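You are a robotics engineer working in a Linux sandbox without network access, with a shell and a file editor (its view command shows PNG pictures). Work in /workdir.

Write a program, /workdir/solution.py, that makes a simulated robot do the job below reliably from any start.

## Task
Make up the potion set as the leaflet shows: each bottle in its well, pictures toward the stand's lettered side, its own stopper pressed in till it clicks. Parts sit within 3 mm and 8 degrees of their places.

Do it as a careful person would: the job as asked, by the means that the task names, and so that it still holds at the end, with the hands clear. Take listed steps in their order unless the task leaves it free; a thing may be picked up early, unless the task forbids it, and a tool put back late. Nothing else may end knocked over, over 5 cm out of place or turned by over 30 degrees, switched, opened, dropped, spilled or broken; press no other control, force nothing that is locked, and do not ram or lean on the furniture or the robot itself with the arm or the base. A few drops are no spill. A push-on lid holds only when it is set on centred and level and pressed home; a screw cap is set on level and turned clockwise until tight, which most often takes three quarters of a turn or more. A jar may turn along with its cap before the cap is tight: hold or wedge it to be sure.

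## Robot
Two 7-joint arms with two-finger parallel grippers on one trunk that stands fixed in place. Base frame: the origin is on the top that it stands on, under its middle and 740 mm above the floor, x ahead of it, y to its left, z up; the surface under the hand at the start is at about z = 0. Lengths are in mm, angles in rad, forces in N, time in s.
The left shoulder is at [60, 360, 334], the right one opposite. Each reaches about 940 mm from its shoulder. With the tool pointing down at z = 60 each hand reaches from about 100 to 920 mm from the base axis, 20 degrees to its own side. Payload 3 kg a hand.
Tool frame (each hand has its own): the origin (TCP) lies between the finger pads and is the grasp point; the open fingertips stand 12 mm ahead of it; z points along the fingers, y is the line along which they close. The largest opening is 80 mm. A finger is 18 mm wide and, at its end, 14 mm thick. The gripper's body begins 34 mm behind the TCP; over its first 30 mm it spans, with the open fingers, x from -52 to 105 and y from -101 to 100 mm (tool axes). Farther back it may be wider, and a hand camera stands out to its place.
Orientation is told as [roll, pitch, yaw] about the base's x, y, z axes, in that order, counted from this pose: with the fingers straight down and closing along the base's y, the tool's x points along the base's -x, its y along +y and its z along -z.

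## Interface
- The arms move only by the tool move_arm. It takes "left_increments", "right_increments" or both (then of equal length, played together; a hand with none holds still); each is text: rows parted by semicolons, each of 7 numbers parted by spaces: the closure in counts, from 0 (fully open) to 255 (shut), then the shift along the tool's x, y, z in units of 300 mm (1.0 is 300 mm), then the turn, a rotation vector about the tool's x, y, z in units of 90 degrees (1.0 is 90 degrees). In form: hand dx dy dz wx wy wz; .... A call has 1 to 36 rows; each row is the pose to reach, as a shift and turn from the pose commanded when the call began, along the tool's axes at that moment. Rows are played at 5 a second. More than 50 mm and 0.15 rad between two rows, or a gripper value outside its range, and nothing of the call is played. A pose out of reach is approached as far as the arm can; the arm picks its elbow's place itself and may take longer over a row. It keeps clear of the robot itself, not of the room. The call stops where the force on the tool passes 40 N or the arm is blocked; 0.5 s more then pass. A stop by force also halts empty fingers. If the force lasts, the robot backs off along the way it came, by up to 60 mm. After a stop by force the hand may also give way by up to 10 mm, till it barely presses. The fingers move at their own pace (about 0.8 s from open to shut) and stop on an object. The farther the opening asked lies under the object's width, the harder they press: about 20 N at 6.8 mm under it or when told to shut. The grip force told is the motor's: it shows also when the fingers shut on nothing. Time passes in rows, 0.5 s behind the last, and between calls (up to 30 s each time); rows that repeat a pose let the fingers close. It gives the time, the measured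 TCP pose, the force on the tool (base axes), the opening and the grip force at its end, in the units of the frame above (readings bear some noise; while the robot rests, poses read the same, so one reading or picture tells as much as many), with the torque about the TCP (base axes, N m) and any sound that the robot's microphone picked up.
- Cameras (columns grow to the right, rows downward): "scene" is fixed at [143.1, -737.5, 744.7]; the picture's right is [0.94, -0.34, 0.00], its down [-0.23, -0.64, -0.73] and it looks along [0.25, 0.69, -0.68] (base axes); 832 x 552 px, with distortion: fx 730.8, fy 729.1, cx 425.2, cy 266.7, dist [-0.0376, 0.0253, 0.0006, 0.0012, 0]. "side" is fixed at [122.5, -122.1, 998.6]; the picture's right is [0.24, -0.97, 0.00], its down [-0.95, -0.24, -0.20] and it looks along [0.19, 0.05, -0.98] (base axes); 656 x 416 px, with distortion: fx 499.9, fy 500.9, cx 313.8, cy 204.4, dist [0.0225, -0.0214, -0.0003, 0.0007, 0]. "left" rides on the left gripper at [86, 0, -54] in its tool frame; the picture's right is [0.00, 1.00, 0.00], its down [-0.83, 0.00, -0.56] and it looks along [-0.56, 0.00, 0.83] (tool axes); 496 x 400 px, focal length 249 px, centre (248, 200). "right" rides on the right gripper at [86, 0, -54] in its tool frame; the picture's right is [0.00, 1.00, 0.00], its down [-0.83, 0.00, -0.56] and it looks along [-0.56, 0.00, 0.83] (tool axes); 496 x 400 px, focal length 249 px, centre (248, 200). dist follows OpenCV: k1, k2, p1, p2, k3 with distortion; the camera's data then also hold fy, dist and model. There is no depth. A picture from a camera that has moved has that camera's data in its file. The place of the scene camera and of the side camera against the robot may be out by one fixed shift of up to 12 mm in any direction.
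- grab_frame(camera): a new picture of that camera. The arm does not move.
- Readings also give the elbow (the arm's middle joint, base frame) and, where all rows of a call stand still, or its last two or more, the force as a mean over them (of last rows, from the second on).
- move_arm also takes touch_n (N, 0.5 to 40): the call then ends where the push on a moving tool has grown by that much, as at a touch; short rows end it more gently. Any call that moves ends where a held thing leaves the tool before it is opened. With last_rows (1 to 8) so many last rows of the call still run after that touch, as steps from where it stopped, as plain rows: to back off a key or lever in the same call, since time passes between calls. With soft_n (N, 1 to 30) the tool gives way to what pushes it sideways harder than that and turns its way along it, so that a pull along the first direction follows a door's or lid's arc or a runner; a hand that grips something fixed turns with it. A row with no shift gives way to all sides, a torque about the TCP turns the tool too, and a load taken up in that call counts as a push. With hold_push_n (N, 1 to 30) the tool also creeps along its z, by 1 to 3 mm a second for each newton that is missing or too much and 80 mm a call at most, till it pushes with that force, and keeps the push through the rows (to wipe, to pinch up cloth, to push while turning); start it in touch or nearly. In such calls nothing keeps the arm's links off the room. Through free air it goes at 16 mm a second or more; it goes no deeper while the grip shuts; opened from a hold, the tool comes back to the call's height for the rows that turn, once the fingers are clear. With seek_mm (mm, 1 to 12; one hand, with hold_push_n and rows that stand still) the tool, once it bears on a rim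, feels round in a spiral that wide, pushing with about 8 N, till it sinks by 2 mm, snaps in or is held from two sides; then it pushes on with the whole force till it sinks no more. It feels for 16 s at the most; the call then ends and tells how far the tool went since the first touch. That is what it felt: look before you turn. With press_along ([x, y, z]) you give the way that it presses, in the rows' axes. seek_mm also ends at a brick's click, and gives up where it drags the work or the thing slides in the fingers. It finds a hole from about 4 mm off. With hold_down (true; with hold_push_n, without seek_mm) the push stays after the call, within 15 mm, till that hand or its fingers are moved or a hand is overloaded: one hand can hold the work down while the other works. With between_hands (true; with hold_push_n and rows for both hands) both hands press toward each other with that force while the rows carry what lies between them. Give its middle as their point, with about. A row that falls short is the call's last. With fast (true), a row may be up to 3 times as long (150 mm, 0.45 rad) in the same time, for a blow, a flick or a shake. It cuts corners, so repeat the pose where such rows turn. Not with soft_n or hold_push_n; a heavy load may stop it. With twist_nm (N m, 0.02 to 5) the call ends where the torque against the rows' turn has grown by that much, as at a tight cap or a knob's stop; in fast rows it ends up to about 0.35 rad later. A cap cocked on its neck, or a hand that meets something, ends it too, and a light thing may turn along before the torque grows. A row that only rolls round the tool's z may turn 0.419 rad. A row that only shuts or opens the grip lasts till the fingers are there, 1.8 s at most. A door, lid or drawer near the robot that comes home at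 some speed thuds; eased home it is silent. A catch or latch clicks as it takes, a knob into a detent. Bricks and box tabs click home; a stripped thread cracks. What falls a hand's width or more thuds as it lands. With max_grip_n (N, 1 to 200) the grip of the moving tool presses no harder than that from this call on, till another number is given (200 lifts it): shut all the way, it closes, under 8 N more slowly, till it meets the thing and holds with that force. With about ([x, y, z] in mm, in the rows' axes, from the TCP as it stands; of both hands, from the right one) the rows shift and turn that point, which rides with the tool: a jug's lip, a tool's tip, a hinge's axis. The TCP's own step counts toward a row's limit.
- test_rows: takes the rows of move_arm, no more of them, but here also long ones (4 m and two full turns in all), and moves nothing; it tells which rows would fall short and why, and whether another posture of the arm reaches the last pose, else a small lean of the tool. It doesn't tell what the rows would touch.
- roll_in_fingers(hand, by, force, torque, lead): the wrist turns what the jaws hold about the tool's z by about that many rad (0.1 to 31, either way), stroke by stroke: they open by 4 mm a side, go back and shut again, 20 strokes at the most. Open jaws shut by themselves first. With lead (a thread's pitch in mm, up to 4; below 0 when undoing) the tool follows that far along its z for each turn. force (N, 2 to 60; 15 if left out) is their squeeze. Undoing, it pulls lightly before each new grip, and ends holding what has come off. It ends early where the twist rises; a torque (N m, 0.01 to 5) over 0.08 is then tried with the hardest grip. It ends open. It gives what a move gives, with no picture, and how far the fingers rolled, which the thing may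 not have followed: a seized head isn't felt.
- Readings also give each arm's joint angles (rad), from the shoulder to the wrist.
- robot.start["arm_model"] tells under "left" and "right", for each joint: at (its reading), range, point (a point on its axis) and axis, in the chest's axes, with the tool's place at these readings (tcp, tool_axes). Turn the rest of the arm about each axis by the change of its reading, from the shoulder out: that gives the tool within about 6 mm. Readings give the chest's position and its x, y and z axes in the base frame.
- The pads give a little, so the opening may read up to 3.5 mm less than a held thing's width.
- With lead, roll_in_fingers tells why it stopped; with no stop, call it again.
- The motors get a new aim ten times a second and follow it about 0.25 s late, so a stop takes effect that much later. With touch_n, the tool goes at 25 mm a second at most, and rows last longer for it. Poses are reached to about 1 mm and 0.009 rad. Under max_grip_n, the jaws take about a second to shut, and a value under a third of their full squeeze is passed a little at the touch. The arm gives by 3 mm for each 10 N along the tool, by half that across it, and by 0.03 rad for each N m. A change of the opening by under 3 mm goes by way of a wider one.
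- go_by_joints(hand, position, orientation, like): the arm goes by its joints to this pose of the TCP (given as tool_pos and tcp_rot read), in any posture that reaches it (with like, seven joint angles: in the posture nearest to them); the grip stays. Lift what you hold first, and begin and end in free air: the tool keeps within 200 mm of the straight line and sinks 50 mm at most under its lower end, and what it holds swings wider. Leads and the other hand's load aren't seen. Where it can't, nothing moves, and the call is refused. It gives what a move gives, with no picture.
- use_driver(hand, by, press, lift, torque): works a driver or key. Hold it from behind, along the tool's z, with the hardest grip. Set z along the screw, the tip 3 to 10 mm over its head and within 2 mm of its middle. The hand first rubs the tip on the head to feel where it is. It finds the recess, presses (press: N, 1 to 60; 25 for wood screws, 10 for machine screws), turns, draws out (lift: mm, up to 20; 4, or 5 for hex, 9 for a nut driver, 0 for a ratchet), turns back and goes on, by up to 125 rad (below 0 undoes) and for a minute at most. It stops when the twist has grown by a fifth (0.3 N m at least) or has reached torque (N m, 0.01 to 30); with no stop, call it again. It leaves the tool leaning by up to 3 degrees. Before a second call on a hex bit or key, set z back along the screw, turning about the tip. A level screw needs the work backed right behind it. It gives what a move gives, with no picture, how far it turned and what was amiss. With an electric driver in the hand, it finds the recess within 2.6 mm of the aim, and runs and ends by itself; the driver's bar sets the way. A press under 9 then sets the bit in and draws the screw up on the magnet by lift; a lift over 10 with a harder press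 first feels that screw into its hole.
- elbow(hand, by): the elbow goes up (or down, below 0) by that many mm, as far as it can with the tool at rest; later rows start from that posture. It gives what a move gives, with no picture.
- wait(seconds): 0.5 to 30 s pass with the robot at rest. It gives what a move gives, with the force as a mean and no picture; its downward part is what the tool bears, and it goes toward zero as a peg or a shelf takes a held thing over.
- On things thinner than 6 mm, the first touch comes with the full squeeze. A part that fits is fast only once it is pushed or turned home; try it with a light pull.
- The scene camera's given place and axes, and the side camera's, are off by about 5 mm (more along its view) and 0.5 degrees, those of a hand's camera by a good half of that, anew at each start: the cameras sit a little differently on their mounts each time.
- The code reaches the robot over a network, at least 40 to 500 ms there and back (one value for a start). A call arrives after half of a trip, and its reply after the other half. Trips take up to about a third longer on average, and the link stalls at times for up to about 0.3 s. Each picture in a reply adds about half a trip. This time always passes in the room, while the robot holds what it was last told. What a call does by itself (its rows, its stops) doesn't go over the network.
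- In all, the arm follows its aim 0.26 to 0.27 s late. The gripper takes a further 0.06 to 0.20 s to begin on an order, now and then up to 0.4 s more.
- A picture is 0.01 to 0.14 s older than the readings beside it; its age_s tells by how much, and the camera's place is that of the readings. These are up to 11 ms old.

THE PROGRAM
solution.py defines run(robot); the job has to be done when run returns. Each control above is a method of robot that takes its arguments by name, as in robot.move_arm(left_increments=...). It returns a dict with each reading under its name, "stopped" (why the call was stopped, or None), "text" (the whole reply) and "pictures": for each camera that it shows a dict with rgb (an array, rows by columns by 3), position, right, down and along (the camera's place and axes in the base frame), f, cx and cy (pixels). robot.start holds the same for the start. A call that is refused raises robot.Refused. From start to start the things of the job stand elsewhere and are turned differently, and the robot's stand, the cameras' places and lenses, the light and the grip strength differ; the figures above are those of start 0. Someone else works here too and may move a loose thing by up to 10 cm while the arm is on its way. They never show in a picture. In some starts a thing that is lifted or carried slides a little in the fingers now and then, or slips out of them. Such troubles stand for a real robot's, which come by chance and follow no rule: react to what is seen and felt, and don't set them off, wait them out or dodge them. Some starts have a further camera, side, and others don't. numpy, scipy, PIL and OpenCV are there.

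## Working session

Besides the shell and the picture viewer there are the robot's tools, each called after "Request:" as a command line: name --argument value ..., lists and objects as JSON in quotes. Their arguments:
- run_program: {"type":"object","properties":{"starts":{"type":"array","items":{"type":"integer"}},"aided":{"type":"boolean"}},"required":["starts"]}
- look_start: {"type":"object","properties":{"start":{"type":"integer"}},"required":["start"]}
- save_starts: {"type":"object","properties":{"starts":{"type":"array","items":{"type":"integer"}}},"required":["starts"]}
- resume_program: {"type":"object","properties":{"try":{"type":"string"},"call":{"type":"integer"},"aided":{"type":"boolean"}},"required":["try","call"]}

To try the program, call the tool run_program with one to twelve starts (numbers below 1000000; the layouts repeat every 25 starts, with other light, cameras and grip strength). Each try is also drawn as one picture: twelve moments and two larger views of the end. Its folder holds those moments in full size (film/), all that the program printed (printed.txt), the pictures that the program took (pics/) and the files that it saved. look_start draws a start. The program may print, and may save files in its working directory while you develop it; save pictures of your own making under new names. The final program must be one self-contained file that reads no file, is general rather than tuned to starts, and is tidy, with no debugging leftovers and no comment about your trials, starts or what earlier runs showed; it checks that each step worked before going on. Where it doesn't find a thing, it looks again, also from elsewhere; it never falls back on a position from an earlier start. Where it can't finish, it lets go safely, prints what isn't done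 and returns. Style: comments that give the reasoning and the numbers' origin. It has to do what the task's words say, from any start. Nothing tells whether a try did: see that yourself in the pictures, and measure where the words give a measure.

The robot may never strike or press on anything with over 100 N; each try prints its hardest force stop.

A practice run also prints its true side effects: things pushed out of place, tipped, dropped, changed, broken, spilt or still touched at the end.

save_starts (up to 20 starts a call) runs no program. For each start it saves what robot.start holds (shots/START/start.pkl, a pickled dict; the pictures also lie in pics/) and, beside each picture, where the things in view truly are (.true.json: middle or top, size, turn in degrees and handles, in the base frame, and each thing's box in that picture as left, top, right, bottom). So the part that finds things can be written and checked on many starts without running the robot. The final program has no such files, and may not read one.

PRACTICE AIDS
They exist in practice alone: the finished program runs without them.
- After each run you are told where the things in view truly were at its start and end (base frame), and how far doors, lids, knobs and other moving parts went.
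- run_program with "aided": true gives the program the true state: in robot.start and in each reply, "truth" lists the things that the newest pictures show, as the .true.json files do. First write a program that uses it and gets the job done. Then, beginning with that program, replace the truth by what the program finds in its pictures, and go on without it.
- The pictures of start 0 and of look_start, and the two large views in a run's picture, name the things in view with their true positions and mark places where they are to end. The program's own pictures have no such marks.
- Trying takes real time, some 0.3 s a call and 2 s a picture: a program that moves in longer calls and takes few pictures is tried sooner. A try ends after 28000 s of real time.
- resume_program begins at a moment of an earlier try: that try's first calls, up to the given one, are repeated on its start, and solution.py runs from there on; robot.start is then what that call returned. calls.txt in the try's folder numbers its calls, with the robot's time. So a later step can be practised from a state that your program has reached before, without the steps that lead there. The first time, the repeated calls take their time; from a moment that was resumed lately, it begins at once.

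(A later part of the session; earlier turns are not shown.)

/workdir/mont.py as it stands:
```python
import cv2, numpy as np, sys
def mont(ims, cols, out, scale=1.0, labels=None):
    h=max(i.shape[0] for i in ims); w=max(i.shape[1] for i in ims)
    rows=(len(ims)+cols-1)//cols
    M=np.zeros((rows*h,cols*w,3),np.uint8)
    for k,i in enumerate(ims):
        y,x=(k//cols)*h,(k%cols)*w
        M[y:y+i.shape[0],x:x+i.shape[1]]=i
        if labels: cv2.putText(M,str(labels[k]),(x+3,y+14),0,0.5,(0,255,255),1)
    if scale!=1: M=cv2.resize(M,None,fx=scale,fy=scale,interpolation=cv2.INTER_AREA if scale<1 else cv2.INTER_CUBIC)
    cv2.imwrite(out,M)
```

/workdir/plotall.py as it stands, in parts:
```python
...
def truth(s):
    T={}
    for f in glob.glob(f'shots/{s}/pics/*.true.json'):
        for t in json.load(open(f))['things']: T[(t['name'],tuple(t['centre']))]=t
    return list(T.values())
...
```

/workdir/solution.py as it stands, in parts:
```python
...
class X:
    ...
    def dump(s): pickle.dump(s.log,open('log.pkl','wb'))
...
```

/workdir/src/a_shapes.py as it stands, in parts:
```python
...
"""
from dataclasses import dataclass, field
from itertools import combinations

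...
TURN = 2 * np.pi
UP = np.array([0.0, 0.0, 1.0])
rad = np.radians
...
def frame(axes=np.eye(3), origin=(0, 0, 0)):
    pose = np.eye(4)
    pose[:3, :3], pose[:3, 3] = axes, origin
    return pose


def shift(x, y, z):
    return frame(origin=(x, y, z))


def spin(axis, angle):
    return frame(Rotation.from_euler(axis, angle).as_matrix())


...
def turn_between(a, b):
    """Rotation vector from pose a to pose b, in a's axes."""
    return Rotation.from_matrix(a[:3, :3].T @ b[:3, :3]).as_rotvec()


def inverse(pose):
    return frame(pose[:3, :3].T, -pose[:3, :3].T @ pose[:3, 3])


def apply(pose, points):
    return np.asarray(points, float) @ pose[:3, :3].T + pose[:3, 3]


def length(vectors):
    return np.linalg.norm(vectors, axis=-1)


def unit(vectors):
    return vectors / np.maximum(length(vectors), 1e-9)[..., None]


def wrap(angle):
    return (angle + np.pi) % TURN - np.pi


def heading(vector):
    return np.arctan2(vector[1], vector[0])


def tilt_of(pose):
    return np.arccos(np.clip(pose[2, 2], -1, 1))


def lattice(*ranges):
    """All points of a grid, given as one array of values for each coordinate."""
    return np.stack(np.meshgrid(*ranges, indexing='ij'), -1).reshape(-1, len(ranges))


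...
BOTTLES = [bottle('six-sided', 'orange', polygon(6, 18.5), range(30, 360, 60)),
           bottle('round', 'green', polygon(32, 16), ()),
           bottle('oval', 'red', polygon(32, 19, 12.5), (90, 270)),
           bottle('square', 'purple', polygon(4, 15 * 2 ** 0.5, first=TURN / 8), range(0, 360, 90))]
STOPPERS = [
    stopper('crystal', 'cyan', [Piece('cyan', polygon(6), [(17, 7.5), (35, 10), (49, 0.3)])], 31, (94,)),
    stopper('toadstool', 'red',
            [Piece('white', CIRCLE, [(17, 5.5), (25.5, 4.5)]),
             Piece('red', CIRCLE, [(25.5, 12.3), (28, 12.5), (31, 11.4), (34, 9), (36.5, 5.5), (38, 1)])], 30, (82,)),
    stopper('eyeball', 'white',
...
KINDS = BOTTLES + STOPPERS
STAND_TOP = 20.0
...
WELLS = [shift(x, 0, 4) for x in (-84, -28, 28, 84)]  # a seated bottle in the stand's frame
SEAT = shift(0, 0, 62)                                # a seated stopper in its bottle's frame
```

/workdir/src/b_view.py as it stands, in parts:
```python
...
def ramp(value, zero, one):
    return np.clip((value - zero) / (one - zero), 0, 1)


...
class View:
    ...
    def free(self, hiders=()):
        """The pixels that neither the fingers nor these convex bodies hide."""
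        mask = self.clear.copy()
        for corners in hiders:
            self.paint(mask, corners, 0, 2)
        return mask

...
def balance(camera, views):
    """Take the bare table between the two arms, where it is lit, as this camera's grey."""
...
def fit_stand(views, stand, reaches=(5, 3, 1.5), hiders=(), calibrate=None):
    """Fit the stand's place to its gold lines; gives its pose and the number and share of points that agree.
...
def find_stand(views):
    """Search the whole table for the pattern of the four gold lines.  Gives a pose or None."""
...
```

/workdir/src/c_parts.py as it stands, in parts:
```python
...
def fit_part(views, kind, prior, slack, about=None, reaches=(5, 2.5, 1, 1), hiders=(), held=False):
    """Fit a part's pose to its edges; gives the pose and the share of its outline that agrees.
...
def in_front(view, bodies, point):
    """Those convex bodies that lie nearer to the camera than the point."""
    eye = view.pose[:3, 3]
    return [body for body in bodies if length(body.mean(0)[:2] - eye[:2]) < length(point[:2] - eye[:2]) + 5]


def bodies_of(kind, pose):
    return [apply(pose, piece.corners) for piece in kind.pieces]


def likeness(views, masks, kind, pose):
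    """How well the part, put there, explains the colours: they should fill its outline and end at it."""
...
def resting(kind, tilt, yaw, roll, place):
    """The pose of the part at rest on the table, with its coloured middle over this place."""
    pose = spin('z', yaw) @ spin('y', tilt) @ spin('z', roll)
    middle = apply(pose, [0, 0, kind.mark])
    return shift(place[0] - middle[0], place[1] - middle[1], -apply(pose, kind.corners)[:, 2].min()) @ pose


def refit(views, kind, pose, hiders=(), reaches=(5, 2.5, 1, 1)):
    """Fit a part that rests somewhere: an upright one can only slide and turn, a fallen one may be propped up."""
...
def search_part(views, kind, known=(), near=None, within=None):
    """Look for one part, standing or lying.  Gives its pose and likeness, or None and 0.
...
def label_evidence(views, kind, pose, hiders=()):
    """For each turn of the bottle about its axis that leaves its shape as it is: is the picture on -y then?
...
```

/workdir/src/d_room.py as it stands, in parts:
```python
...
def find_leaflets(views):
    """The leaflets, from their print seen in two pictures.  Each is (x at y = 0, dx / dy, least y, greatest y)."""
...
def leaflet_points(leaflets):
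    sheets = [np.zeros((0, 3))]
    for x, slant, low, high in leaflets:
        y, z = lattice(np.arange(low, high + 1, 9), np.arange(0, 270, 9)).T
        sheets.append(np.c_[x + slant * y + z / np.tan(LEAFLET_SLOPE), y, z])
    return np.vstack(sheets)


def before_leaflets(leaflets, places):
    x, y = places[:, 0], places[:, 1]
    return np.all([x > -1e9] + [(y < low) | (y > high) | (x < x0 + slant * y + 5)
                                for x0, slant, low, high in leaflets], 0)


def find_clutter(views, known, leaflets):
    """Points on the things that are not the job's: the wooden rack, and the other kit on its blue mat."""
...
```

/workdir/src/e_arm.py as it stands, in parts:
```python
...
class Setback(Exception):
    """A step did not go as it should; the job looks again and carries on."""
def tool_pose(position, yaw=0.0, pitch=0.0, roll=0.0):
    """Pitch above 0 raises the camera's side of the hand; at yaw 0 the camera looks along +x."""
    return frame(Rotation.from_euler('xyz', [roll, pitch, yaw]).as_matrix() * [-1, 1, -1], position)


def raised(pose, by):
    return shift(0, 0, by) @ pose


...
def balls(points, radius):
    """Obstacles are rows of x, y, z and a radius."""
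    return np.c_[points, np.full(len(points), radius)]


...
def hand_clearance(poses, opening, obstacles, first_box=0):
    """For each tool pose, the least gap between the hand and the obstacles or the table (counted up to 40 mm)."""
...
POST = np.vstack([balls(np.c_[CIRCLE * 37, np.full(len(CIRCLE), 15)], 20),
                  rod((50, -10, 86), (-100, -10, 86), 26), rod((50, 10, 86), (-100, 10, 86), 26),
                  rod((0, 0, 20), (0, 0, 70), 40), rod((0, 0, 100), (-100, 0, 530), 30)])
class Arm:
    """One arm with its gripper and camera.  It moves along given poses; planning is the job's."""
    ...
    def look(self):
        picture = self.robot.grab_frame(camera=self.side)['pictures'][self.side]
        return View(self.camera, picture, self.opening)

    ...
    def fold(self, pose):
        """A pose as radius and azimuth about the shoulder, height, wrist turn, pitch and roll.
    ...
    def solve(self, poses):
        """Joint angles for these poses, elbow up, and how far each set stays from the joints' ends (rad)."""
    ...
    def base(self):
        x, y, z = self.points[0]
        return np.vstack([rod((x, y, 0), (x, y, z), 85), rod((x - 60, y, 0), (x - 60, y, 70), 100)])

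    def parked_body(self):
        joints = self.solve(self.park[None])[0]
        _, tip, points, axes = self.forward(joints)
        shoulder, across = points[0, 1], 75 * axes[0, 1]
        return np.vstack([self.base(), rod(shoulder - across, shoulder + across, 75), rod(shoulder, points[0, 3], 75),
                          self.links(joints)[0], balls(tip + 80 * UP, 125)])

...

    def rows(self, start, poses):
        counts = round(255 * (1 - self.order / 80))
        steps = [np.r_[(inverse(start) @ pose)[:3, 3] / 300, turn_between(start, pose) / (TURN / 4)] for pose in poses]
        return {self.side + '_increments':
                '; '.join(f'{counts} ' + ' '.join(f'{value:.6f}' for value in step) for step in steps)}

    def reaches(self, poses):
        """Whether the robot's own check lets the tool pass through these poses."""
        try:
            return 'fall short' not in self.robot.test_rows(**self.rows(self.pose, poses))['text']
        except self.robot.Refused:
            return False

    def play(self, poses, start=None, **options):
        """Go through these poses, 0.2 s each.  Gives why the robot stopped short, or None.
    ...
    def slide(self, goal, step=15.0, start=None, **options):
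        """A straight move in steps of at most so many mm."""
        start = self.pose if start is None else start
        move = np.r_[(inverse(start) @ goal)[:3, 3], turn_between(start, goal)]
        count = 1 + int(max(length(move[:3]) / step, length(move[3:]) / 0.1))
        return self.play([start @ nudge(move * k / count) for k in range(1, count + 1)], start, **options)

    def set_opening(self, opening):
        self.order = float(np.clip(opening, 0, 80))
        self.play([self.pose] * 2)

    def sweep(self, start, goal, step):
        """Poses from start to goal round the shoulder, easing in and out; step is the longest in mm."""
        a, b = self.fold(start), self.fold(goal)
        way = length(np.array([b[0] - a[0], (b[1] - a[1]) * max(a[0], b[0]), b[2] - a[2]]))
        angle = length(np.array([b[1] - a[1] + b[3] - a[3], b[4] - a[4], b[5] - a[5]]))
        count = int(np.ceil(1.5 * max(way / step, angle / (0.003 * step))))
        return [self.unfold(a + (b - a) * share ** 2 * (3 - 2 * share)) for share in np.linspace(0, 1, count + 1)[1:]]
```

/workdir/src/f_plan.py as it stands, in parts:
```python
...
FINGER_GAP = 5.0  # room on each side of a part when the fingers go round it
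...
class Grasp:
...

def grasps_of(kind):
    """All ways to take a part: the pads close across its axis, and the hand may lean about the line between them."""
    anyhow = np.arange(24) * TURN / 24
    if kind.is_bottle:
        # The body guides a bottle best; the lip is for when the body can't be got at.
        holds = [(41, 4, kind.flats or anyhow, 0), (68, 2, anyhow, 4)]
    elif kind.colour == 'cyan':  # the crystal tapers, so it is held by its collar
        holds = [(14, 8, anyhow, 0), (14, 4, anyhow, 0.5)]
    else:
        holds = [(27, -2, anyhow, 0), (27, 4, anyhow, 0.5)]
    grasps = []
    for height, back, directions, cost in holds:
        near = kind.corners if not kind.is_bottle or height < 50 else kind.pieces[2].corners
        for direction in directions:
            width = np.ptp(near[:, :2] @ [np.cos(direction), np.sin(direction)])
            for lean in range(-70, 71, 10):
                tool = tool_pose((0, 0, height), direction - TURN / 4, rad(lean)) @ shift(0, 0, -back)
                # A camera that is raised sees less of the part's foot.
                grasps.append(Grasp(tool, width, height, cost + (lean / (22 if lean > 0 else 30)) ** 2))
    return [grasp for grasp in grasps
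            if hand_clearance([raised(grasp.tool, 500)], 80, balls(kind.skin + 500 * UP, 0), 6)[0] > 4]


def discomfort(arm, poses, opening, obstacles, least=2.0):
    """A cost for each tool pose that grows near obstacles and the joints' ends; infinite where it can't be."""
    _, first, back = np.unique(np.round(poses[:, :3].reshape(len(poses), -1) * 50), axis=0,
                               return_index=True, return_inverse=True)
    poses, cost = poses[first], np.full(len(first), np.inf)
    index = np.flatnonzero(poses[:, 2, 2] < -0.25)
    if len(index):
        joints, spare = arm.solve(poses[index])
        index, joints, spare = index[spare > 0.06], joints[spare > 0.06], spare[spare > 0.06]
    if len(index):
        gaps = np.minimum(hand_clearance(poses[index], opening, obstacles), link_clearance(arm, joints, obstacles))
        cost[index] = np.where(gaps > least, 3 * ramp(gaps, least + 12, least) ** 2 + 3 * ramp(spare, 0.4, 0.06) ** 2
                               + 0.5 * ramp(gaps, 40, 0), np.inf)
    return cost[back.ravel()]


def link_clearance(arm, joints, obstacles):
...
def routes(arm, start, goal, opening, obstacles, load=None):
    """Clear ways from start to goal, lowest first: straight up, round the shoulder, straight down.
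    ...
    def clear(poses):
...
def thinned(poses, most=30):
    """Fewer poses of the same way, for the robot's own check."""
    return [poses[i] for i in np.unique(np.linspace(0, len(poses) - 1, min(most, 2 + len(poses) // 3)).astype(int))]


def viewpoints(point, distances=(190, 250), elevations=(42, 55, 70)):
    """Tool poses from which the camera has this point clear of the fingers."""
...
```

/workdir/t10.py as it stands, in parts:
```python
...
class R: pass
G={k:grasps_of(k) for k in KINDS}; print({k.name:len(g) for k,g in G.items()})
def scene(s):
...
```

```bash
cd /workdir; cat > t11.py <<'E'
exec(open('t10.py').read().split("if __name__")[0])
for s,ki in ((2,4),(16,6),(18,4),(21,4),(23,4)):
    r=R(); r.start=pickle.load(open(f'shots/{s}/start.pkl','rb')); A={h:Arm(r,h) for h in('right','left')}
    at,S,obs=scene(s); k=KINDS[ki]
    T=at[k]@np.array([g.tool for g in G[k]]); w=max(g.width for g in G[k])+10
    down=T[:,2,2]<-.25
    print(s,k.name,len(T),down.sum(),w,'axis',at[k][:3,2],'lowest',apply(at[k],k.corners)[:,2].min())
    for h,a in A.items():
        o=A['left' if h=='right' else 'right']
        j,sp=a.solve(T[down])
        parts={'obs':obs,'post':POST,'base':a.base(),'other':o.parked_body(),'parts':np.vstack([balls(apply(P,kk.skin),1) for kk,P in at.items() if kk is not k]),'none':np.array([[9999,0,0,1.]])}
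        print('  ',h,'reach',(sp>.06).sum(),{n:((hand_clearance(T[down],w,O)>2).sum(),(link_clearance(a,j,O)>2).sum()) for n,O in parts.items()})
E
timeout 300 python3 t11.py
```

```text
{'six-sided bottle': 450, 'round bottle': 720, 'oval bottle': 390, 'square bottle': 420, 'crystal stopper': 648, 'toadstool stopper': 720, 'eyeball stopper': 720, 'pumpkin stopper': 720}
2 crystal stopper 648 184 31.0 axis [ 0.   -1.   -0.07] lowest 0.0
   right reach 87 {'obs': (np.int64(4), np.int64(104)), 'post': (np.int64(4), np.int64(104)), 'base': (np.int64(0), np.int64(56)), 'other': (np.int64(4), np.int64(104)), 'parts': (np.int64(2), np.int64(76)), 'none': (np.int64(4), np.int64(104))}
   left reach 20 {'obs': (np.int64(4), np.int64(170)), 'post': (np.int64(4), np.int64(170)), 'base': (np.int64(4), np.int64(170)), 'other': (np.int64(0), np.int64(88)), 'parts': (np.int64(2), np.int64(170)), 'none': (np.int64(4), np.int64(170))}
16 eyeball stopper 720 208 31.99946385494159 axis [0.   1.   0.02] lowest 0.0
   right reach 170 {'obs': (np.int64(0), np.int64(110)), 'post': (np.int64(0), np.int64(110)), 'base': (np.int64(0), np.int64(110)), 'other': (np.int64(0), np.int64(110)), 'parts': (np.int64(0), np.int64(32)), 'none': (np.int64(0), np.int64(110))}
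   left reach 83 {'obs': (np.int64(0), np.int64(106)), 'post': (np.int64(0), np.int64(106)), 'base': (np.int64(0), np.int64(106)), 'other': (np.int64(0), np.int64(106)), 'parts': (np.int64(0), np.int64(32)), 'none': (np.int64(0), np.int64(106))}
18 crystal stopper 648 184 31.0 axis [ 1.    0.   -0.07] lowest 0.0
   right reach 124 {'obs': (np.int64(4), np.int64(104)), 'post': (np.int64(4), np.int64(104)), 'base': (np.int64(2), np.int64(96)), 'other': (np.int64(4), np.int64(104)), 'parts': (np.int64(4), np.int64(104)), 'none': (np.int64(4), np.int64(104))}
   left reach 104 {'obs': (np.int64(4), np.int64(124)), 'post': (np.int64(4), np.int64(124)), 'base': (np.int64(4), np.int64(124)), 'other': (np.int64(2), np.int64(124)), 'parts': (np.int64(4), np.int64(124)), 'none': (np.int64(4), np.int64(124))}
21 crystal stopper 648 184 31.0 axis [ 0.    1.   -0.07] lowest 0.0
   right reach 148 {'obs': (np.int64(4), np.int64(104)), 'post': (np.int64(4), np.int64(104)), 'base': (np.int64(4), np.int64(104)), 'other': (np.int64(4), np.int64(104)), 'parts': (np.int64(0), np.int64(30)), 'none': (np.int64(4), np.int64(104))}
   left reach 76 {'obs': (np.int64(4), np.int64(92)), 'post': (np.int64(4), np.int64(88)), 'base': (np.int64(4), np.int64(92)), 'other': (np.int64(4), np.int64(92)), 'parts': (np.int64(0), np.int64(22)), 'none': (np.int64(4), np.int64(92))}
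23 crystal stopper 648 648 31.0 axis [0. 0. 1.] lowest 0.0
   right reach 234 {'obs': (np.int64(312), np.int64(544)), 'post': (np.int64(248), np.int64(456)), 'base': (np.int64(102), np.int64(298)), 'other': (np.int64(312), np.int64(544)), 'parts': (np.int64(240), np.int64(492)), 'none': (np.int64(312), np.int64(544))}
   left reach 478 {'obs': (np.int64(312), np.int64(544)), 'post': (np.int64(248), np.int64(194)), 'base': (np.int64(312), np.int64(544)), 'other': (np.int64(102), np.int64(410)), 'parts': (np.int64(240), np.int64(480)), 'none': (np.int64(312), np.int64(544))}
```

```bash
cd /workdir; cat > t12.py <<'E'
exec(open('dev.py').read())
from plotall import truth
ims=[]
for s in range(25):
    st=pickle.load(open(f'shots/{s}/start.pkl','rb'))
    L=[t for t in truth(s) if t['name']=='leaflet']; S=[t for t in truth(s) if t['name']=='potion stand'][0]
    t=min(L,key=lambda t:t['centre'][1]); c=t['centre']
    y,u=np.meshgrid(np.arange(220,-220,-1.4),np.arange(300,0,-1.4)); z=u*np.sin(LEAFLET_SLOPE)
    P=apply(shift(*c[:2],0)@spin('z',rad(t['yaw']+90)),np.stack([-96+z/np.tan(LEAFLET_SLOPE),y,z],-1))
    best=None
    for n,p in st['pictures'].items():
        A=np.array([p['right'],p['down'],p['along']]); l=(P-p['position'])@A.T
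        px=l[...,:2]/np.maximum(l[...,2:],1)*p['f']+[p['cx'],p['cy']]
        im=cv2.remap(np.asarray(p['rgb']),px.astype(np.float32),None,cv2.INTER_LINEAR)
        hs=cv2.cvtColor(im,cv2.COLOR_RGB2HSV); g=im.mean(2)
        sc=np.abs(cv2.Laplacian(cv2.GaussianBlur(g,(0,0),1.5),cv2.CV_64F))[:,150:].mean()
        if best is None or sc>best[0]: best=(sc,im,n)
    ims.append(best[1][:,:,::-1])
mont(ims,5,'v/leaf.png',1,list(range(25)))
E
timeout 300 python3 t12.py
```

```text
(no output)
```

View /workdir/v/leaf.png

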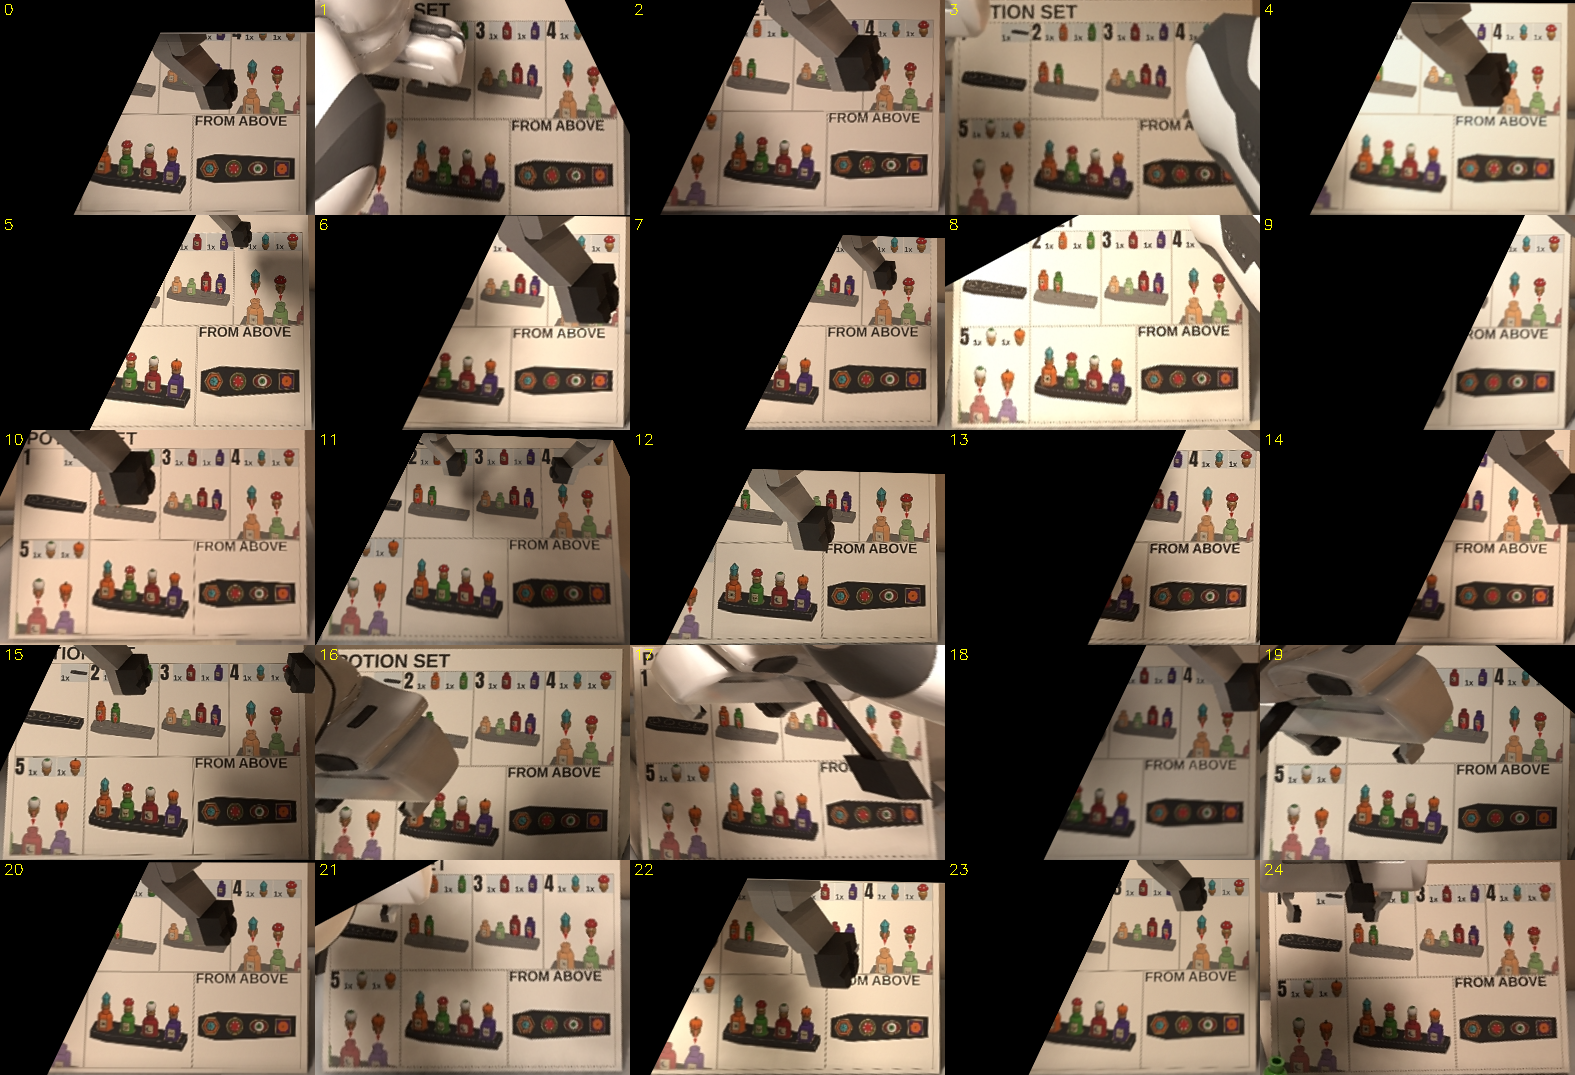

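```bash
cd /workdir; df -h . | tail -1; python3 - <<'E'
import pickle,numpy as np
P={h:np.array([pickle.load(open(f'shots/{s}/start.pkl','rb'))[h+'_tool_pos'] for s in range(25)]) for h in('left','right')}
for h in P: print(h,P[h].min(0),P[h].max(0))
st=pickle.load(open('shots/0/start.pkl','rb')); print(list(st))
L=pickle.load(open('runs/007_start25/log.pkl','rb')); print(L[-1][3]['text']); print(list(L[-1][3]))
E
```

```text
/dev/vda        252G  1.9G   80G   3% /
left [533.7 -83.2 243. ] [693.9 253.6 350.2]
right [ 393.9 -542.4  244.9] [ 603.8 -117.1  350.5]
['stopped', 'text', 't', 'left_tool_pos', 'left_tcp_rot', 'left_wrist_force', 'left_moment', 'left_gripper_width', 'left_grip_force', 'left_joint angles', 'left_elbow', 'right_tool_pos', 'right_tcp_rot', 'right_wrist_force', 'right_moment', 'right_gripper_width', 'right_grip_force', 'right_joint angles', 'right_elbow', 'chest position', 'chest axes', 'pictures', 'arm_model']
t: 239.4
left_tool_pos: [364.7, -179.1, 151.4]
left_tcp_rot: [-0.002, 0.0, -1.569]
left_wrist_force: [0.7, 0.1, 0.3]
left_moment: [0.0, 0.07, -0.02]
left_gripper_width: 48.4
left_grip_force: 0.1
left_joint angles: [0.073, 0.862, 1.127, 1.888, -0.923, 1.031, 0.04]
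left_elbow: [319.1, 266.2, 515.9]
right_tool_pos: [328.9, -561.7, 560.4]
right_tcp_rot: [0.0, -0.003, -0.595]
right_wrist_force: [-0.7, 0.7, -0.1]
right_moment: [-0.01, -0.02, 0.0]
right_gripper_width: 80.0
right_grip_force: 0.0
right_joint angles: [-0.431, -0.651, -0.133, 2.084, -0.082, 1.698, 0.049]
right_elbow: [-57.5, -319.1, 636.7]
left joints allow a turn about the tool's z of: [3.84, -2.443]
chest position: [0.0, 0.1, 333.8]
chest axes: [[1.0, 0.0, 0.0], [0.0, 1.0, 0.0], [0.0, 0.0, 1.0]]
['stopped', 'text', 't', 'left_tool_pos', 'left_tcp_rot', 'left_wrist_force', 'left_moment', 'left_gripper_width', 'left_grip_force', 'left_joint angles', 'left_elbow', 'right_tool_pos', 'right_tcp_rot', 'right_wrist_force', 'right_moment', 'right_gripper_width', 'right_grip_force', 'right_joint angles', 'right_elbow', "left joints allow a turn about the tool's z of", 'chest position', 'chest axes', 'truth']
```

```bash
cd /workdir; python3 - <<'E'
import re
p='src/f_plan.py'; s=open(p).read()
old=s[s.index('def grasps_of(kind):'):s.index('def discomfort(')]
new='''def grasps_of(kind):
    """All ways to take a part: the pads close across its axis, and the hand may lean about the line between them.

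    The fingertips stand 12 mm ahead of the TCP, so the TCP is held back from the axis where the table is near.
    """
    anyhow = np.arange(24) * TURN / 24
    if kind.is_bottle:
        # The body guides a bottle best; the lip is for when the body can't be got at.
        holds = [(41, 4, kind.flats or anyhow, 0), (68, 3, anyhow, 4)]
    elif kind.colour == 'cyan':  # the crystal tapers, so it is held by its collar
        holds = [(14, 8, anyhow, 0), (14, 4, anyhow, 0.5)]
    else:
        holds = [(27, -2, anyhow, 0), (27, 4, anyhow, 0.5), (27, 7, anyhow, 2)]
    grasps = []
    for height, back, directions, cost in holds:
        near = kind.corners if not kind.is_bottle or height < 50 else kind.pieces[2].corners
        for lean in range(-110, 111, 10):
            tools = [tool_pose((0, 0, height), direction - TURN / 4, rad(lean)) @ shift(0, 0, -back)
                     for direction in directions]
            # The part must stay clear of the hand's body, which is all boxes from the seventh on.
            if hand_clearance([raised(tools[0], 500)], 80, balls(kind.skin + 500 * UP, 0), 6)[0] > 4:
                # A camera that is raised sees less of the part's foot.
                grasps += [Grasp(tool, round(np.ptp(near @ tool[:3, 1])), height,
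                                 cost + (lean / (22 if lean > 0 else 30)) ** 2) for tool in tools]
    return grasps


'''
s=s.replace(old,new)
s=s.replace("index = np.flatnonzero(poses[:, 2, 2] < -0.25)","index = np.flatnonzero((poses[:, 2, 2] < -0.25) & (np.abs(poses[:, 2, 1]) < 0.2))  # fingers down and level")
open(p,'w').write(s)
p='src/e_arm.py'; s=open(p).read()
old=s[s.index('    def rows(self'):s.index('    def reaches(')]
new='''    def rows(self, start, poses):
        counts, turn, rows = round(255 * (1 - self.order / 80)), np.zeros(3), []
        for pose in poses:
            short = turn_between(start, pose)  # past half a turn, the way round has to stay the same
            turn = min(short, short - TURN * unit(short), key=lambda way: length(way - turn))
            step = np.r_[(inverse(start) @ pose)[:3, 3] / 300, turn / (TURN / 4)]
            rows.append(f'{counts} ' + ' '.join(f'{value:.6f}' for value in step))
        return {self.side + '_increments': '; '.join(rows)}

'''
s=s.replace(old,new)
open(p,'w').write(s)
E
cat > src/g_table.py <<'E'


# ------------------------------------------------- what is known of the table

STAND_SKIN = lattice(np.linspace(-114, 114, 30), np.linspace(-30, 30, 9), [STAND_TOP - 1])


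def least_likeness(kind):
    """The likeness that tells a part from its look-alikes; the white eyeball stands out least from the table."""
    return 0.24 if kind.colour == 'white' else 0.36


class Table:
    """Where everything was last seen."""

    def __init__(self):
        self.stand = None
        self.at = {}         # each part's pose
        self.shown = {}      # the pictures of each part since it last moved
        self.seated = set()  # the parts that are in their places
        self.leaflets, self.clutter = [], np.zeros((0, 3))

    def home(self, kind):
        """The part's place in the finished set."""
        if kind.is_bottle:
            return self.stand @ WELLS[BOTTLES.index(kind)]
        return self.at[BOTTLES[STOPPERS.index(kind)]] @ SEAT

    def move_stand(self, stand):
        """Take a new measure of the stand; what is seated goes along."""
        for kind in self.seated:
            self.at[kind] = stand @ inverse(self.stand) @ self.at[kind]
        self.stand = stand

    def bodies(self, *without):
        return [body for kind, pose in self.at.items() if kind not in without for body in bodies_of(kind, pose)]

    def things(self, *without):
        rows = [balls(leaflet_points(self.leaflets), 8), balls(self.clutter, 2)]
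        rows += [balls(apply(pose, kind.skin), 1) for kind, pose in self.at.items() if kind not in without]
        return np.vstack(rows + ([] if self.stand is None else [balls(apply(self.stand, STAND_SKIN), 1)]))

    def take_stand(self, views):
        """Find the stand, first where it was."""
        stand, _, share = fit_stand(views, self.stand, hiders=self.bodies()) if self.stand is not None else (0, 0, 0)
        stand = stand if share > 0.5 else find_stand(views)
        if stand is not None:
            self.move_stand(stand)
        return stand is not None

    def take_parts(self, views):
        """Find every loose part anew.  The bottles go first, because they are large and share the stoppers' colours."""
        self.at = {kind: self.at[kind] for kind in self.seated}
        for kind in KINDS:
            if kind not in self.seated:
                self.search(kind, views)

    def search(self, kind, views, near=None):
        pose, score = search_part(views, kind, self.bodies(kind), near,
                                  lambda places: before_leaflets(self.leaflets, places))
        self.at.pop(kind, None)
        if score > least_likeness(kind):
            self.at[kind], self.shown[kind] = pose, list(views)
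        return kind in self.at

    def follow(self, kind, view):
        """Measure a part again from close by.  Gives whether it is still where it was."""
        hiders = self.bodies(kind)
        pose, support = refit([view], kind, self.at[kind], hiders)
        mask = view.free(in_front(view, hiders, pose[:3, 3]))
        if support < 0.2 or likeness([view], [mask], kind, pose) < 0.5 * least_likeness(kind):
            return False
        self.at[kind] = pose
        self.shown[kind].append(view)
        return True

    def label(self, kind):
        """The turn that brings a bottle's picture to -y (None while in doubt), and each turn with its odds."""
        turns, evidence, seen = label_evidence(self.shown[kind], kind, self.at[kind], self.bodies(kind))
        best = evidence.argmax()
        sure = evidence[best] > 0.4 * seen[best] and seen[best] > (0.4 if kind.flats else 0.9)
        # A picture that is on none of the other sides is on this one.
        sure |= bool(kind.flats) and np.sort(evidence)[-2] < -0.5 and evidence[best] > -0.05
        return turns[best] if sure else None, turns, np.exp(3 * np.clip(evidence, -1, 1))

    def free_spot(self, kind):
        """The place in the middle of the table, in easy reach of both arms, that is farthest from everything."""
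        places = lattice(np.arange(230, 421, 10), np.arange(-220, 121, 10))
        room = cKDTree(self.things(kind)[:, :2]).query(places)[0]
        return places[np.argmax(np.minimum(room, 90) - 0.03 * length(places - self.at[kind][:2, 3]))]
E
cat > src/h_job.py <<'E'


# ------------------------------------------------------------------- the job

# Camera places (x, y, z) and pitches that together show all the table within reach, each bit at least twice.
SURVEY = {'left': [(300, 270, 380, 0), (300, 70, 380, 0), (260, 30, 340, 0.6), (260, 230, 340, 0.6)],
          'right': [(300, -330, 380, 0), (300, -130, 380, 0), (260, -100, 340, 0.6), (260, -300, 340, 0.6)]}
HOVER = 55.0  # the open fingers wait this far above a grasp, which is clear of the part's top
TOUCH = 4.0   # well above the force reading's noise of 0.6 N


@dataclass(eq=False)
class Move:
    """One arm takes a part by one grasp and brings it to a goal."""
    cost: float
    arm: Arm
    grasp: Grasp
    goal: np.ndarray
    final: bool = False

    @property
    def opening(self):
        return self.grasp.width + 2 * FINGER_GAP


class Job:
    def __init__(self, robot):
        self.arms = [Arm(robot, 'left'), Arm(robot, 'right')]
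        self.arm = self.arms[0]  # the one at work; the other is parked
        self.table = Table()
        self.grasps = {kind: grasps_of(kind) for kind in KINDS}
        self.load = None         # the part in the hand
        self.held = None         # its pose in the tool frame
        self.first_fit = None    # that pose as the pictures gave it when it was taken

    # ---- getting about

    def obstacles(self, arm, *without):
        other = self.arms[arm is self.arms[0]]
        return np.vstack([POST, arm.base(), other.parked_body(), self.table.things(*without)])

    def check(self, stop):
        if stop:
            raise Setback(f'the {self.arm.side} arm stopped: {stop}')

    def travel(self, goal, then=()):
        """Go to the goal by a clear way, if the arm can also reach the poses after it.  Gives whether it went."""
        arm = self.arm
        load = None if self.load is None else apply(self.held, self.load.skin)
        ways = routes(arm, arm.pose, goal, max(arm.opening, arm.order), self.obstacles(arm), load)
        for way in islice(ways, 4):
            if arm.reaches(thinned(way, 36 - len(then)) + list(then)):
                self.check(arm.play(way))
                return True
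        return False

    def use(self, arm):
        if arm is not self.arm:
            if not self.travel(self.arm.park):
                raise Setback(f'the {self.arm.side} arm has no way out')
            self.arm = arm

    def look_at(self, point, wish, arms=None, distances=(190, 250)):
        """Take a picture of a point; wish gives a cost for each direction from the point to the camera."""
        poses = viewpoints(point, distances)
        eyes = (poses @ HAND_CAMERA)[:, :3, 3] - point
        options = []
        for arm in arms or self.arms:
            costs = (wish(unit(eyes)) + length(eyes) / 100 + 4 * (arm is not self.arm)
                     + discomfort(arm, poses, 80, self.obstacles(arm), 12))
            options += [(costs[i], arm, poses[i]) for i in np.argsort(costs)[:24:4] if np.isfinite(costs[i])]
        for _, arm, pose in sorted(options, key=lambda option: option[0]):
            self.use(arm)
            if self.travel(pose):
                return arm.look()
        raise Setback('there is no place to look from')

    # ---- finding things

    def survey(self):
        """Look over the whole table with both hands, and find everything on it."""
        table, views = self.table, []
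        for arm in sorted(self.arms, key=lambda arm: arm is not self.arm):
            self.use(arm)
            arm.order, own = 80.0, []
            for *eye, pitch in SURVEY[arm.side]:
                if self.travel(tool_pose(eye, 0, pitch) @ shift(*-HAND_CAMERA[:3, 3])):
                    own.append(arm.look())
            if not arm.camera.calibrated:
                balance(arm.camera, own)
            views += own
        table.leaflets = table.leaflets or find_leaflets(views)
        if not table.take_stand(views):
            raise Setback('the stand is not to be seen')
        for arm in sorted(self.arms, key=lambda arm: arm is not self.arm):
            if not arm.camera.calibrated:
                views += self.calibrate(arm, [view for view in views if view.camera is arm.camera])
        table.take_parts(views)
        table.clutter = find_clutter(views, table.bodies() + [apply(table.stand, STAND_CORNERS)], table.leaflets)

    def calibrate(self, arm, views):
        """Find how the arm's camera sits on its mount, from three more pictures of the stand from different sides."""
        centre, more = apply(self.table.stand, [0, 0, STAND_TOP]), []

        def wish(ways):
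            taken = [unit(view.pose[:3, 3] - centre) for view in more]
            return sum(12 * np.exp(-(length(ways - way) / 0.6) ** 2) for way in taken) + 5 * (1 - ways[:, 2])

        for _ in range(3):
            more.append(self.look_at(centre, wish, [arm], (230,)))
        arm.camera.calibrated = True
        stand, _, share = fit_stand(views + more, self.table.stand, (7, 4, 2, 1.5), self.table.bodies(), arm.camera)
        if share < 0.4:
            arm.camera.mount, arm.camera.calibrated = np.zeros(6), False
            raise Setback('the stand is not where it was')
        self.table.move_stand(stand)
        return more

    def follow(self, kind, view):
        if not self.table.follow(kind, view):
            raise Setback(f'the {kind.name} is not where it was')

    def find_label(self, kind):
        """Look at a bottle from new sides until it is clear where its picture is."""
        table = self.table
        for _ in range(6):
            turn, turns, odds = table.label(kind)
            if turn is not None:
                table.at[kind] = table.at[kind] @ spin('z', turn)
                return
            sides = np.array([-(table.at[kind] @ spin('z', turn))[:3, 1] for turn in turns])
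            middle = apply(table.at[kind], [0, 0, 33])
            taken = [unit(view.pose[:3, 3] - middle) for view in table.shown[kind] if view.depth(middle) < 280]

            def wish(ways, sides=sides, odds=odds, taken=taken):
                return (-25 * ramp(ways @ sides.T, 0.25, 0.75) @ odds / odds.sum()
                        + sum(5 * (length(ways - way) < 0.3) for way in taken))

            self.follow(kind, self.look_at(middle, wish))
        raise Setback(f"the {kind.name}'s picture is not to be seen")

    # ---- choosing a move

    def moves(self, kind, pose, goals, final=False):
        """The ways to bring a part from this pose to one of the goals, easiest first."""
        moves = []
        for arm in self.arms:
            obstacles = self.obstacles(arm, kind)
            for width in {grasp.width for grasp in self.grasps[kind]}:
                grasps = [grasp for grasp in self.grasps[kind] if grasp.width == width]
                tools, opening = np.array([grasp.tool for grasp in grasps]), width + 2 * FINGER_GAP
                taking = discomfort(arm, pose @ tools, opening, obstacles) + [grasp.cost for grasp in grasps]
                index = np.flatnonzero(np.isfinite(taking))
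                if len(index):
                    ends = np.concatenate([goal @ tools[index] for goal in goals])
                    costs = taking[index] + discomfort(arm, ends, opening, obstacles).reshape(len(goals), -1)
                    # A short turn of the wrist under load is the safer one.
                    costs += [[0.3 * length(turn_between(pose, goal)) + 1.5 * (arm is not self.arm)] for goal in goals]
                    moves += [Move(costs[g, i], arm, grasps[index[i]], goals[g], final)
                              for g, i in np.argwhere(np.isfinite(costs))]
        return sorted(moves, key=lambda move: move.cost)

    def plan(self, kind):
        """Moves to the part's place or, where those are awkward, to a free spot from which one is easier."""
        table = self.table
        pose, home = table.at[kind], table.home(kind)
        turns = [0] if kind.is_bottle else np.arange(0, TURN, rad(60 if kind.colour == 'cyan' else 15))
        homes = [home @ spin('z', turn) for turn in turns]
        fallen = tilt_of(pose) > 0.1
        # Where a fallen bottle's picture is shows only once it stands.
        direct = [] if fallen and kind.is_bottle else self.moves(kind, pose, homes, True)
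        if direct and direct[0].cost < 9:
            return direct
        spot, roll = table.free_spot(kind), -kind.flats[0] if kind.flats else 0
        yaws = heading(home[:, 0]) + np.arange(12) * TURN / 12
        upright = [resting(kind, 0, yaw, 0, spot) for yaw in (yaws[::2] if kind.is_bottle else yaws[:1])]
        relays = []
        for rest in upright:
            onward = [move.cost for move in self.moves(kind, rest, homes)[:1]] or [30]
            alike = [rest] if kind.is_bottle else [rest @ spin('z', turn) for turn in turns]
            relays += [replace(move, cost=move.cost + onward[0] + 3) for move in self.moves(kind, pose, alike)]
        if not direct and not relays and fallen:
            # It can't be stood up as it lies, so it is first laid the other way.
            for rest in (resting(kind, kind.rests[0], yaw, roll, spot) for yaw in yaws):
                rest = rest if rest[:3, 1] @ np.cross(UP, rest[:3, 2]) > 0 else rest @ spin('z', np.pi)
                onward = [move.cost for move in self.moves(kind, rest, [resting(kind, 0, yaw, 0, spot)
                                                                        for yaw in yaws])[:1]]
                if onward:
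                    relays += [replace(move, cost=move.cost + onward[0])
                               for move in self.moves(kind, pose, [rest, rest @ spin('z', np.pi)])]
        return sorted(direct + relays, key=lambda move: move.cost)

    def approach(self, kind):
        """Bring the open hand over the part, for the best move that the robot's own check allows."""
        tried = []
        for move in self.plan(kind):
            arm, take, give = move.arm, self.table.at[kind] @ move.grasp.tool, move.goal @ move.grasp.tool
            ends = np.r_[arm.fold(take)[3:5], arm.fold(give)[3:5], 9 * arm.sign]
            if any(length(ends - other) < 0.4 for other in tried):
                continue
            tried.append(ends)
            self.use(arm)
            arm.order = move.opening
            carry = arm.sweep(raised(take, HOVER), raised(give, 30), 120)
            if self.travel(raised(take, HOVER), [take, raised(take, HOVER)] + thinned(carry, 8) + [give]):
                return move
            if len(tried) > 11:
                break
        raise Setback(f'there is no way to take the {kind.name}')

    # ---- taking

    def come_down(self, aim, heights):
        """Come down in stages, with a picture and a correction before each; aim gives the tool's goal from a picture.

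        Friction puts the arm up to 1.5 mm aside as it starts to sink, so only a
        correction made on the way down holds.  Gives whether the tool touched anything.
        """
        for height in heights:
            view = self.arm.look()
            if self.arm.slide(raised(aim(view), height), 4, view.tool, touch_n=TOUCH):
                return True
        return False

    def take(self, kind, move):
        arm, table, grasp = self.arm, self.table, move.grasp

        def aim(view):
            self.follow(kind, view)
            return table.at[kind] @ grasp.tool

        if self.come_down(aim, (HOVER - 8, 15, 0)):
            raise Setback(f'the fingers met something on the way to the {kind.name}')
        view = arm.look()
        off = (inverse(aim(view)) @ view.tool)[:3, 3]
        arm.set_opening(0)
        if abs(arm.opening - grasp.width + 1) > 3:
            arm.set_opening(move.opening)
            raise Setback(f'the fingers did not close on the {kind.name} as they should')
        # The pads centre the part and square it up; along them it stays where it was seen.
        self.load, self.held = kind, shift(-off[0], 0, -off[2]) @ inverse(grasp.tool)
        del table.at[kind]
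        table.seated.discard(kind)
        self.check(arm.slide(raised(arm.pose, 20), 7))
        self.first_fit = self.held
        self.first_fit = self.fit_held(arm.look(), grasp)

    def fit_held(self, view, grasp):
        """The held part's pose in the tool frame: it can slide along the pads and swing between them."""
        about = frame(origin=apply(self.first_fit, [0, 0, grasp.height]))
        pose, support = fit_part([view], self.load, self.first_fit, (3, 0.3, 3, 1e-6, 0.08, 1e-6), about, held=True)
        return pose

    def in_hand(self, view, grasp):
        """Where the part is now.  Two fits err alike, so only their difference is used, and only if it is clear."""
        slid = self.fit_held(view, grasp) @ inverse(self.first_fit)
        foot = self.held[:3, 3]
        return slid @ self.held if length(apply(slid, foot) - foot) > 1.5 else self.held

    # ---- placing

    def measure_home(self, kind, view, held):
        """Measure the stand again, and the bottle that a stopper is for."""
        table = self.table
        carried = bodies_of(kind, view.tool @ held)
        stand, agree, share = fit_stand([view], table.stand, hiders=table.bodies() + carried)
        if share > 0.4 and agree > 15:
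            table.move_stand(stand)
        elif kind.is_bottle:
            raise Setback('the stand is not where it was')
        if not kind.is_bottle:
            under = BOTTLES[STOPPERS.index(kind)]
            # A bottle has 0.8 mm of play in its well.
            pose, support = fit_part([view], under, table.at[under], (0.5, 0.5, 1e-3, 1e-6, 1e-6, 1e-6), None,
                                     (2.5, 1, 1), table.bodies(under) + carried)
            if support < 0.15:
                raise Setback(f'the {under.name} is not where it was')
            table.at[under] = pose
        return table.home(kind)

    def place(self, kind, move):
        arm, table = self.arm, self.table
        turn = inverse(table.home(kind)) @ move.goal if move.final else None
        depth = 0 if not move.final else 16 if kind.is_bottle else 8  # of the well, or of the plug
        if not self.travel(raised(move.goal @ inverse(self.held), depth + 14)):
            raise Setback(f'there is no way to carry the {kind.name}')
        goal = held = None

        def aim(view):
            nonlocal goal, held
            held = self.in_hand(view, move.grasp)
            goal = self.measure_home(kind, view, held) @ turn if move.final else move.goal
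            return goal @ inverse(held)

        self.come_down(aim, depth + np.array([10, 6, 3.5, 2] if move.final else [6]))
        stop = arm.slide(raised(arm.pose, (goal[2, 3] - 4) - (arm.pose @ held)[2, 3]), 1.5, touch_n=TOUCH)
        above = (arm.pose @ held)[2, 3] - goal[2, 3]
        if move.final and above > depth - 3 + 2 * (not kind.is_bottle):
            raise Setback(f'the {kind.name} does not go in')
        if move.final and not kind.is_bottle:
            arm.slide(raised(arm.pose, -above - 12), 1, touch_n=25)
            arm.slide(raised(arm.pose, 1), 1)
        arm.set_opening(move.opening)
        self.load = None
        table.at[kind], table.shown[kind] = goal, []
        if move.final:
            table.seated.add(kind)
        self.check(arm.slide(raised(arm.pose, HOVER), 10))

    def bring(self, kind):
        table = self.table
        for _ in range(5):
            if kind in table.seated:
                return
            if kind not in table.at:
                raise Setback(f'the {kind.name} is not to be seen')
            if kind.is_bottle and tilt_of(table.at[kind]) < 0.1:
                self.find_label(kind)
            move = self.approach(kind)
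            self.take(kind, move)
            self.place(kind, move)

    def work(self):
        self.survey()
        for kind in KINDS:
            self.bring(kind)


def run(robot):
    job = Job(robot)
    for arm in job.arms:  # both hands begin over the table; they first rise above everything on it
        arm.slide(raised(arm.pose, max(0, 380 - arm.pose[2, 3])), 35)
    job.use(job.arms[1])
    job.work()
    job.travel(job.arm.park)
E
sed -i 's/^from dataclasses import dataclass, field/from dataclasses import dataclass, field, replace/; s/^from itertools import combinations/from itertools import combinations, islice/' src/a_shapes.py
cat > wrap.py <<'E'


# ===== development wrapper (not part of the final program) =====
import pickle, time, traceback, sys
np.set_printoptions(precision=2, suppress=True, linewidth=220)
_LOG, _TRACE = [], []
def _t(*a): _TRACE.append('[%d] ' % len(_LOG) + ' '.join(str(x) for x in a))
def _p(P): return '%s yaw %.1f tilt %.1f' % (P[:3, 3], np.degrees(heading(P[:, 0])), np.degrees(tilt_of(P))) if P is not None else None
class _Rec:
    def __init__(s, r): s.r, s.start, s.Refused = r, r.start, r.Refused
    def __getattr__(s, name):
        def call(**kw):
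            try: rep = getattr(s.r, name)(**kw)
            except s.Refused as e:
                _LOG.append((name, kw, str(e))); _t('REFUSED', name, e); raise
            keep = dict(rep)
            keep['pictures'] = {c: dict(p, rgb=cv2.imencode('.png', np.asarray(p['rgb']))[1]) for c, p in rep.get('pictures', {}).items()}
            _LOG.append((name, kw, keep))
            if name == 'move_arm':
                h = [k for k in kw if 'incr' in k][0].split('_')[0]
                extra = [l for l in rep['text'].split('\n') if not l.startswith(('left_', 'right_', 'chest', 't:')) and 'joints allow' not in l]
                _t('  move', h, kw[h + '_increments'].count(';') + 1, {k: v for k, v in kw.items() if 'incr' not in k}, 't', rep['t'], rep[h + '_tool_pos'], rep[h + '_tcp_rot'], 'F', rep[h + '_wrist_force'], 'w', rep[h + '_gripper_width'], rep[h + '_grip_force'], 'elb', round(rep[h + '_elbow'][2]), extra or '')
            elif name == 'test_rows' and 'fall short' in rep['text']: _t('  test', rep['text'][:300].replace('\n', ' '))
            return rep
        return call
def _spy(owner, name, show):
    old = owner[name] if isinstance(owner, dict) else getattr(owner, name)
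    def new(*a, **k):
        r = old(*a, **k); m = show(r, *a, **k)
        if m: _t(name, m)
        return r
    owner.__setitem__(name, new) if isinstance(owner, dict) else setattr(owner, name, new)
def _enter(owner, name):
    old = getattr(owner, name)
    def new(s, *a, **k):
        _t('>>', name, *[getattr(x, 'name', getattr(x, 'side', '')) for x in a]); return old(s, *a, **k)
    setattr(owner, name, new)
_G = globals()
_spy(_G, 'fit_stand', lambda r, v, *a, **k: '%d views %s agree %d share %.2f' % (len(v), _p(r[0]), r[1], r[2]) if sys._getframe(2).f_code.co_name not in ('find_stand', '<listcomp>') else None)
_spy(_G, 'search_part', lambda r, v, kind, *a, **k: '%s %s score %.2f' % (kind.name, _p(r[0]), r[1]))
_spy(_G, 'fit_part', lambda r, v, kind, *a, **k: '%s %s%s support %.2f' % (kind.name, 'HELD ' if k.get('held') else '', _p(r[0]), r[1]) if len(v) < 3 else None)
_spy(_G, 'likeness', lambda r, v, *a: '%.2f' % r if sys._getframe(2).f_code.co_name not in ('search_part', '<genexpr>') else None)
_spy(_G, 'label_evidence', lambda r, v, kind, *a: '%s best %.0f ev %.2f seen %.2f %s' % (kind.name, np.degrees(r[0][r[1].argmax()]), r[1].max(), r[2][r[1].argmax()], (r[1], r[2]) if kind.flats else ''))
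_spy(Job, 'approach', lambda r, s, kind: '%s %s cost %.1f final %s width %s height %s lean %.0f goal %s' % (kind.name, r.arm.side, r.cost, r.final, r.grasp.width, r.grasp.height, np.degrees(np.arcsin(r.grasp.tool[2, 0])), _p(r.goal)))
_spy(Arm, 'slide', lambda r, s, goal, *a, **k: 'to %s miss %s' % (goal[:3, 3], (s.pose[:3, 3] - goal[:3, 3])))
_spy(Arm, 'look', lambda r, s: '%s tool %s cam-reading %s' % (s.side, r.tool[:3, 3], r.tool[:3, 3] - s.pose[:3, 3]))
for _n in ('survey', 'calibrate', 'find_label', 'take', 'place', 'use', 'let_go', 'inspect', 'recover', 'press', 'insert'):
    if hasattr(Job, _n): _enter(Job, _n)
_oinit = Setback.__init__
def _sinit(s, *a): _oinit(s, *a); _t('SETBACK', *a)
Setback.__init__ = _sinit
_run = run
def run(robot):
    t0 = time.time()
    try: _run(_Rec(robot))
    except Exception: print(traceback.format_exc()[-900:]); _t(traceback.format_exc())
    start = dict(robot.start, pictures={})
    pickle.dump((start, _LOG), open('log.pkl', 'wb')); open('trace.txt', 'w').write('\n'.join(_TRACE) + '\n')
    print('calls', len(_LOG), 'real %.0f s' % (time.time() - t0))
E
cat > build.sh <<'E'
#!/bin/bash
cd /workdir; cat src/[a-z]_*.py > solution.py; [ "$1" = final ] || cat wrap.py >> solution.py; python3 -c "import ast;ast.parse(open('solution.py').read())" && wc -l solution.py
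E
chmod +x build.sh; ./build.sh; sed -i 's/\[a-f\]_/[a-z]_/' dev.py; timeout 100 python3 -c "
exec(open('dev.py').read())
t=time.time(); print({k.name:len(grasps_of(k)) for k in KINDS}, time.time()-t)"
```

```text
1583 solution.py
{'six-sided bottle': 690, 'round bottle': 1104, 'oval bottle': 598, 'square bottle': 644, 'crystal stopper': 1032, 'toadstool stopper': 1656, 'eyeball stopper': 1656, 'pumpkin stopper': 1656} 0.531181812286377
```

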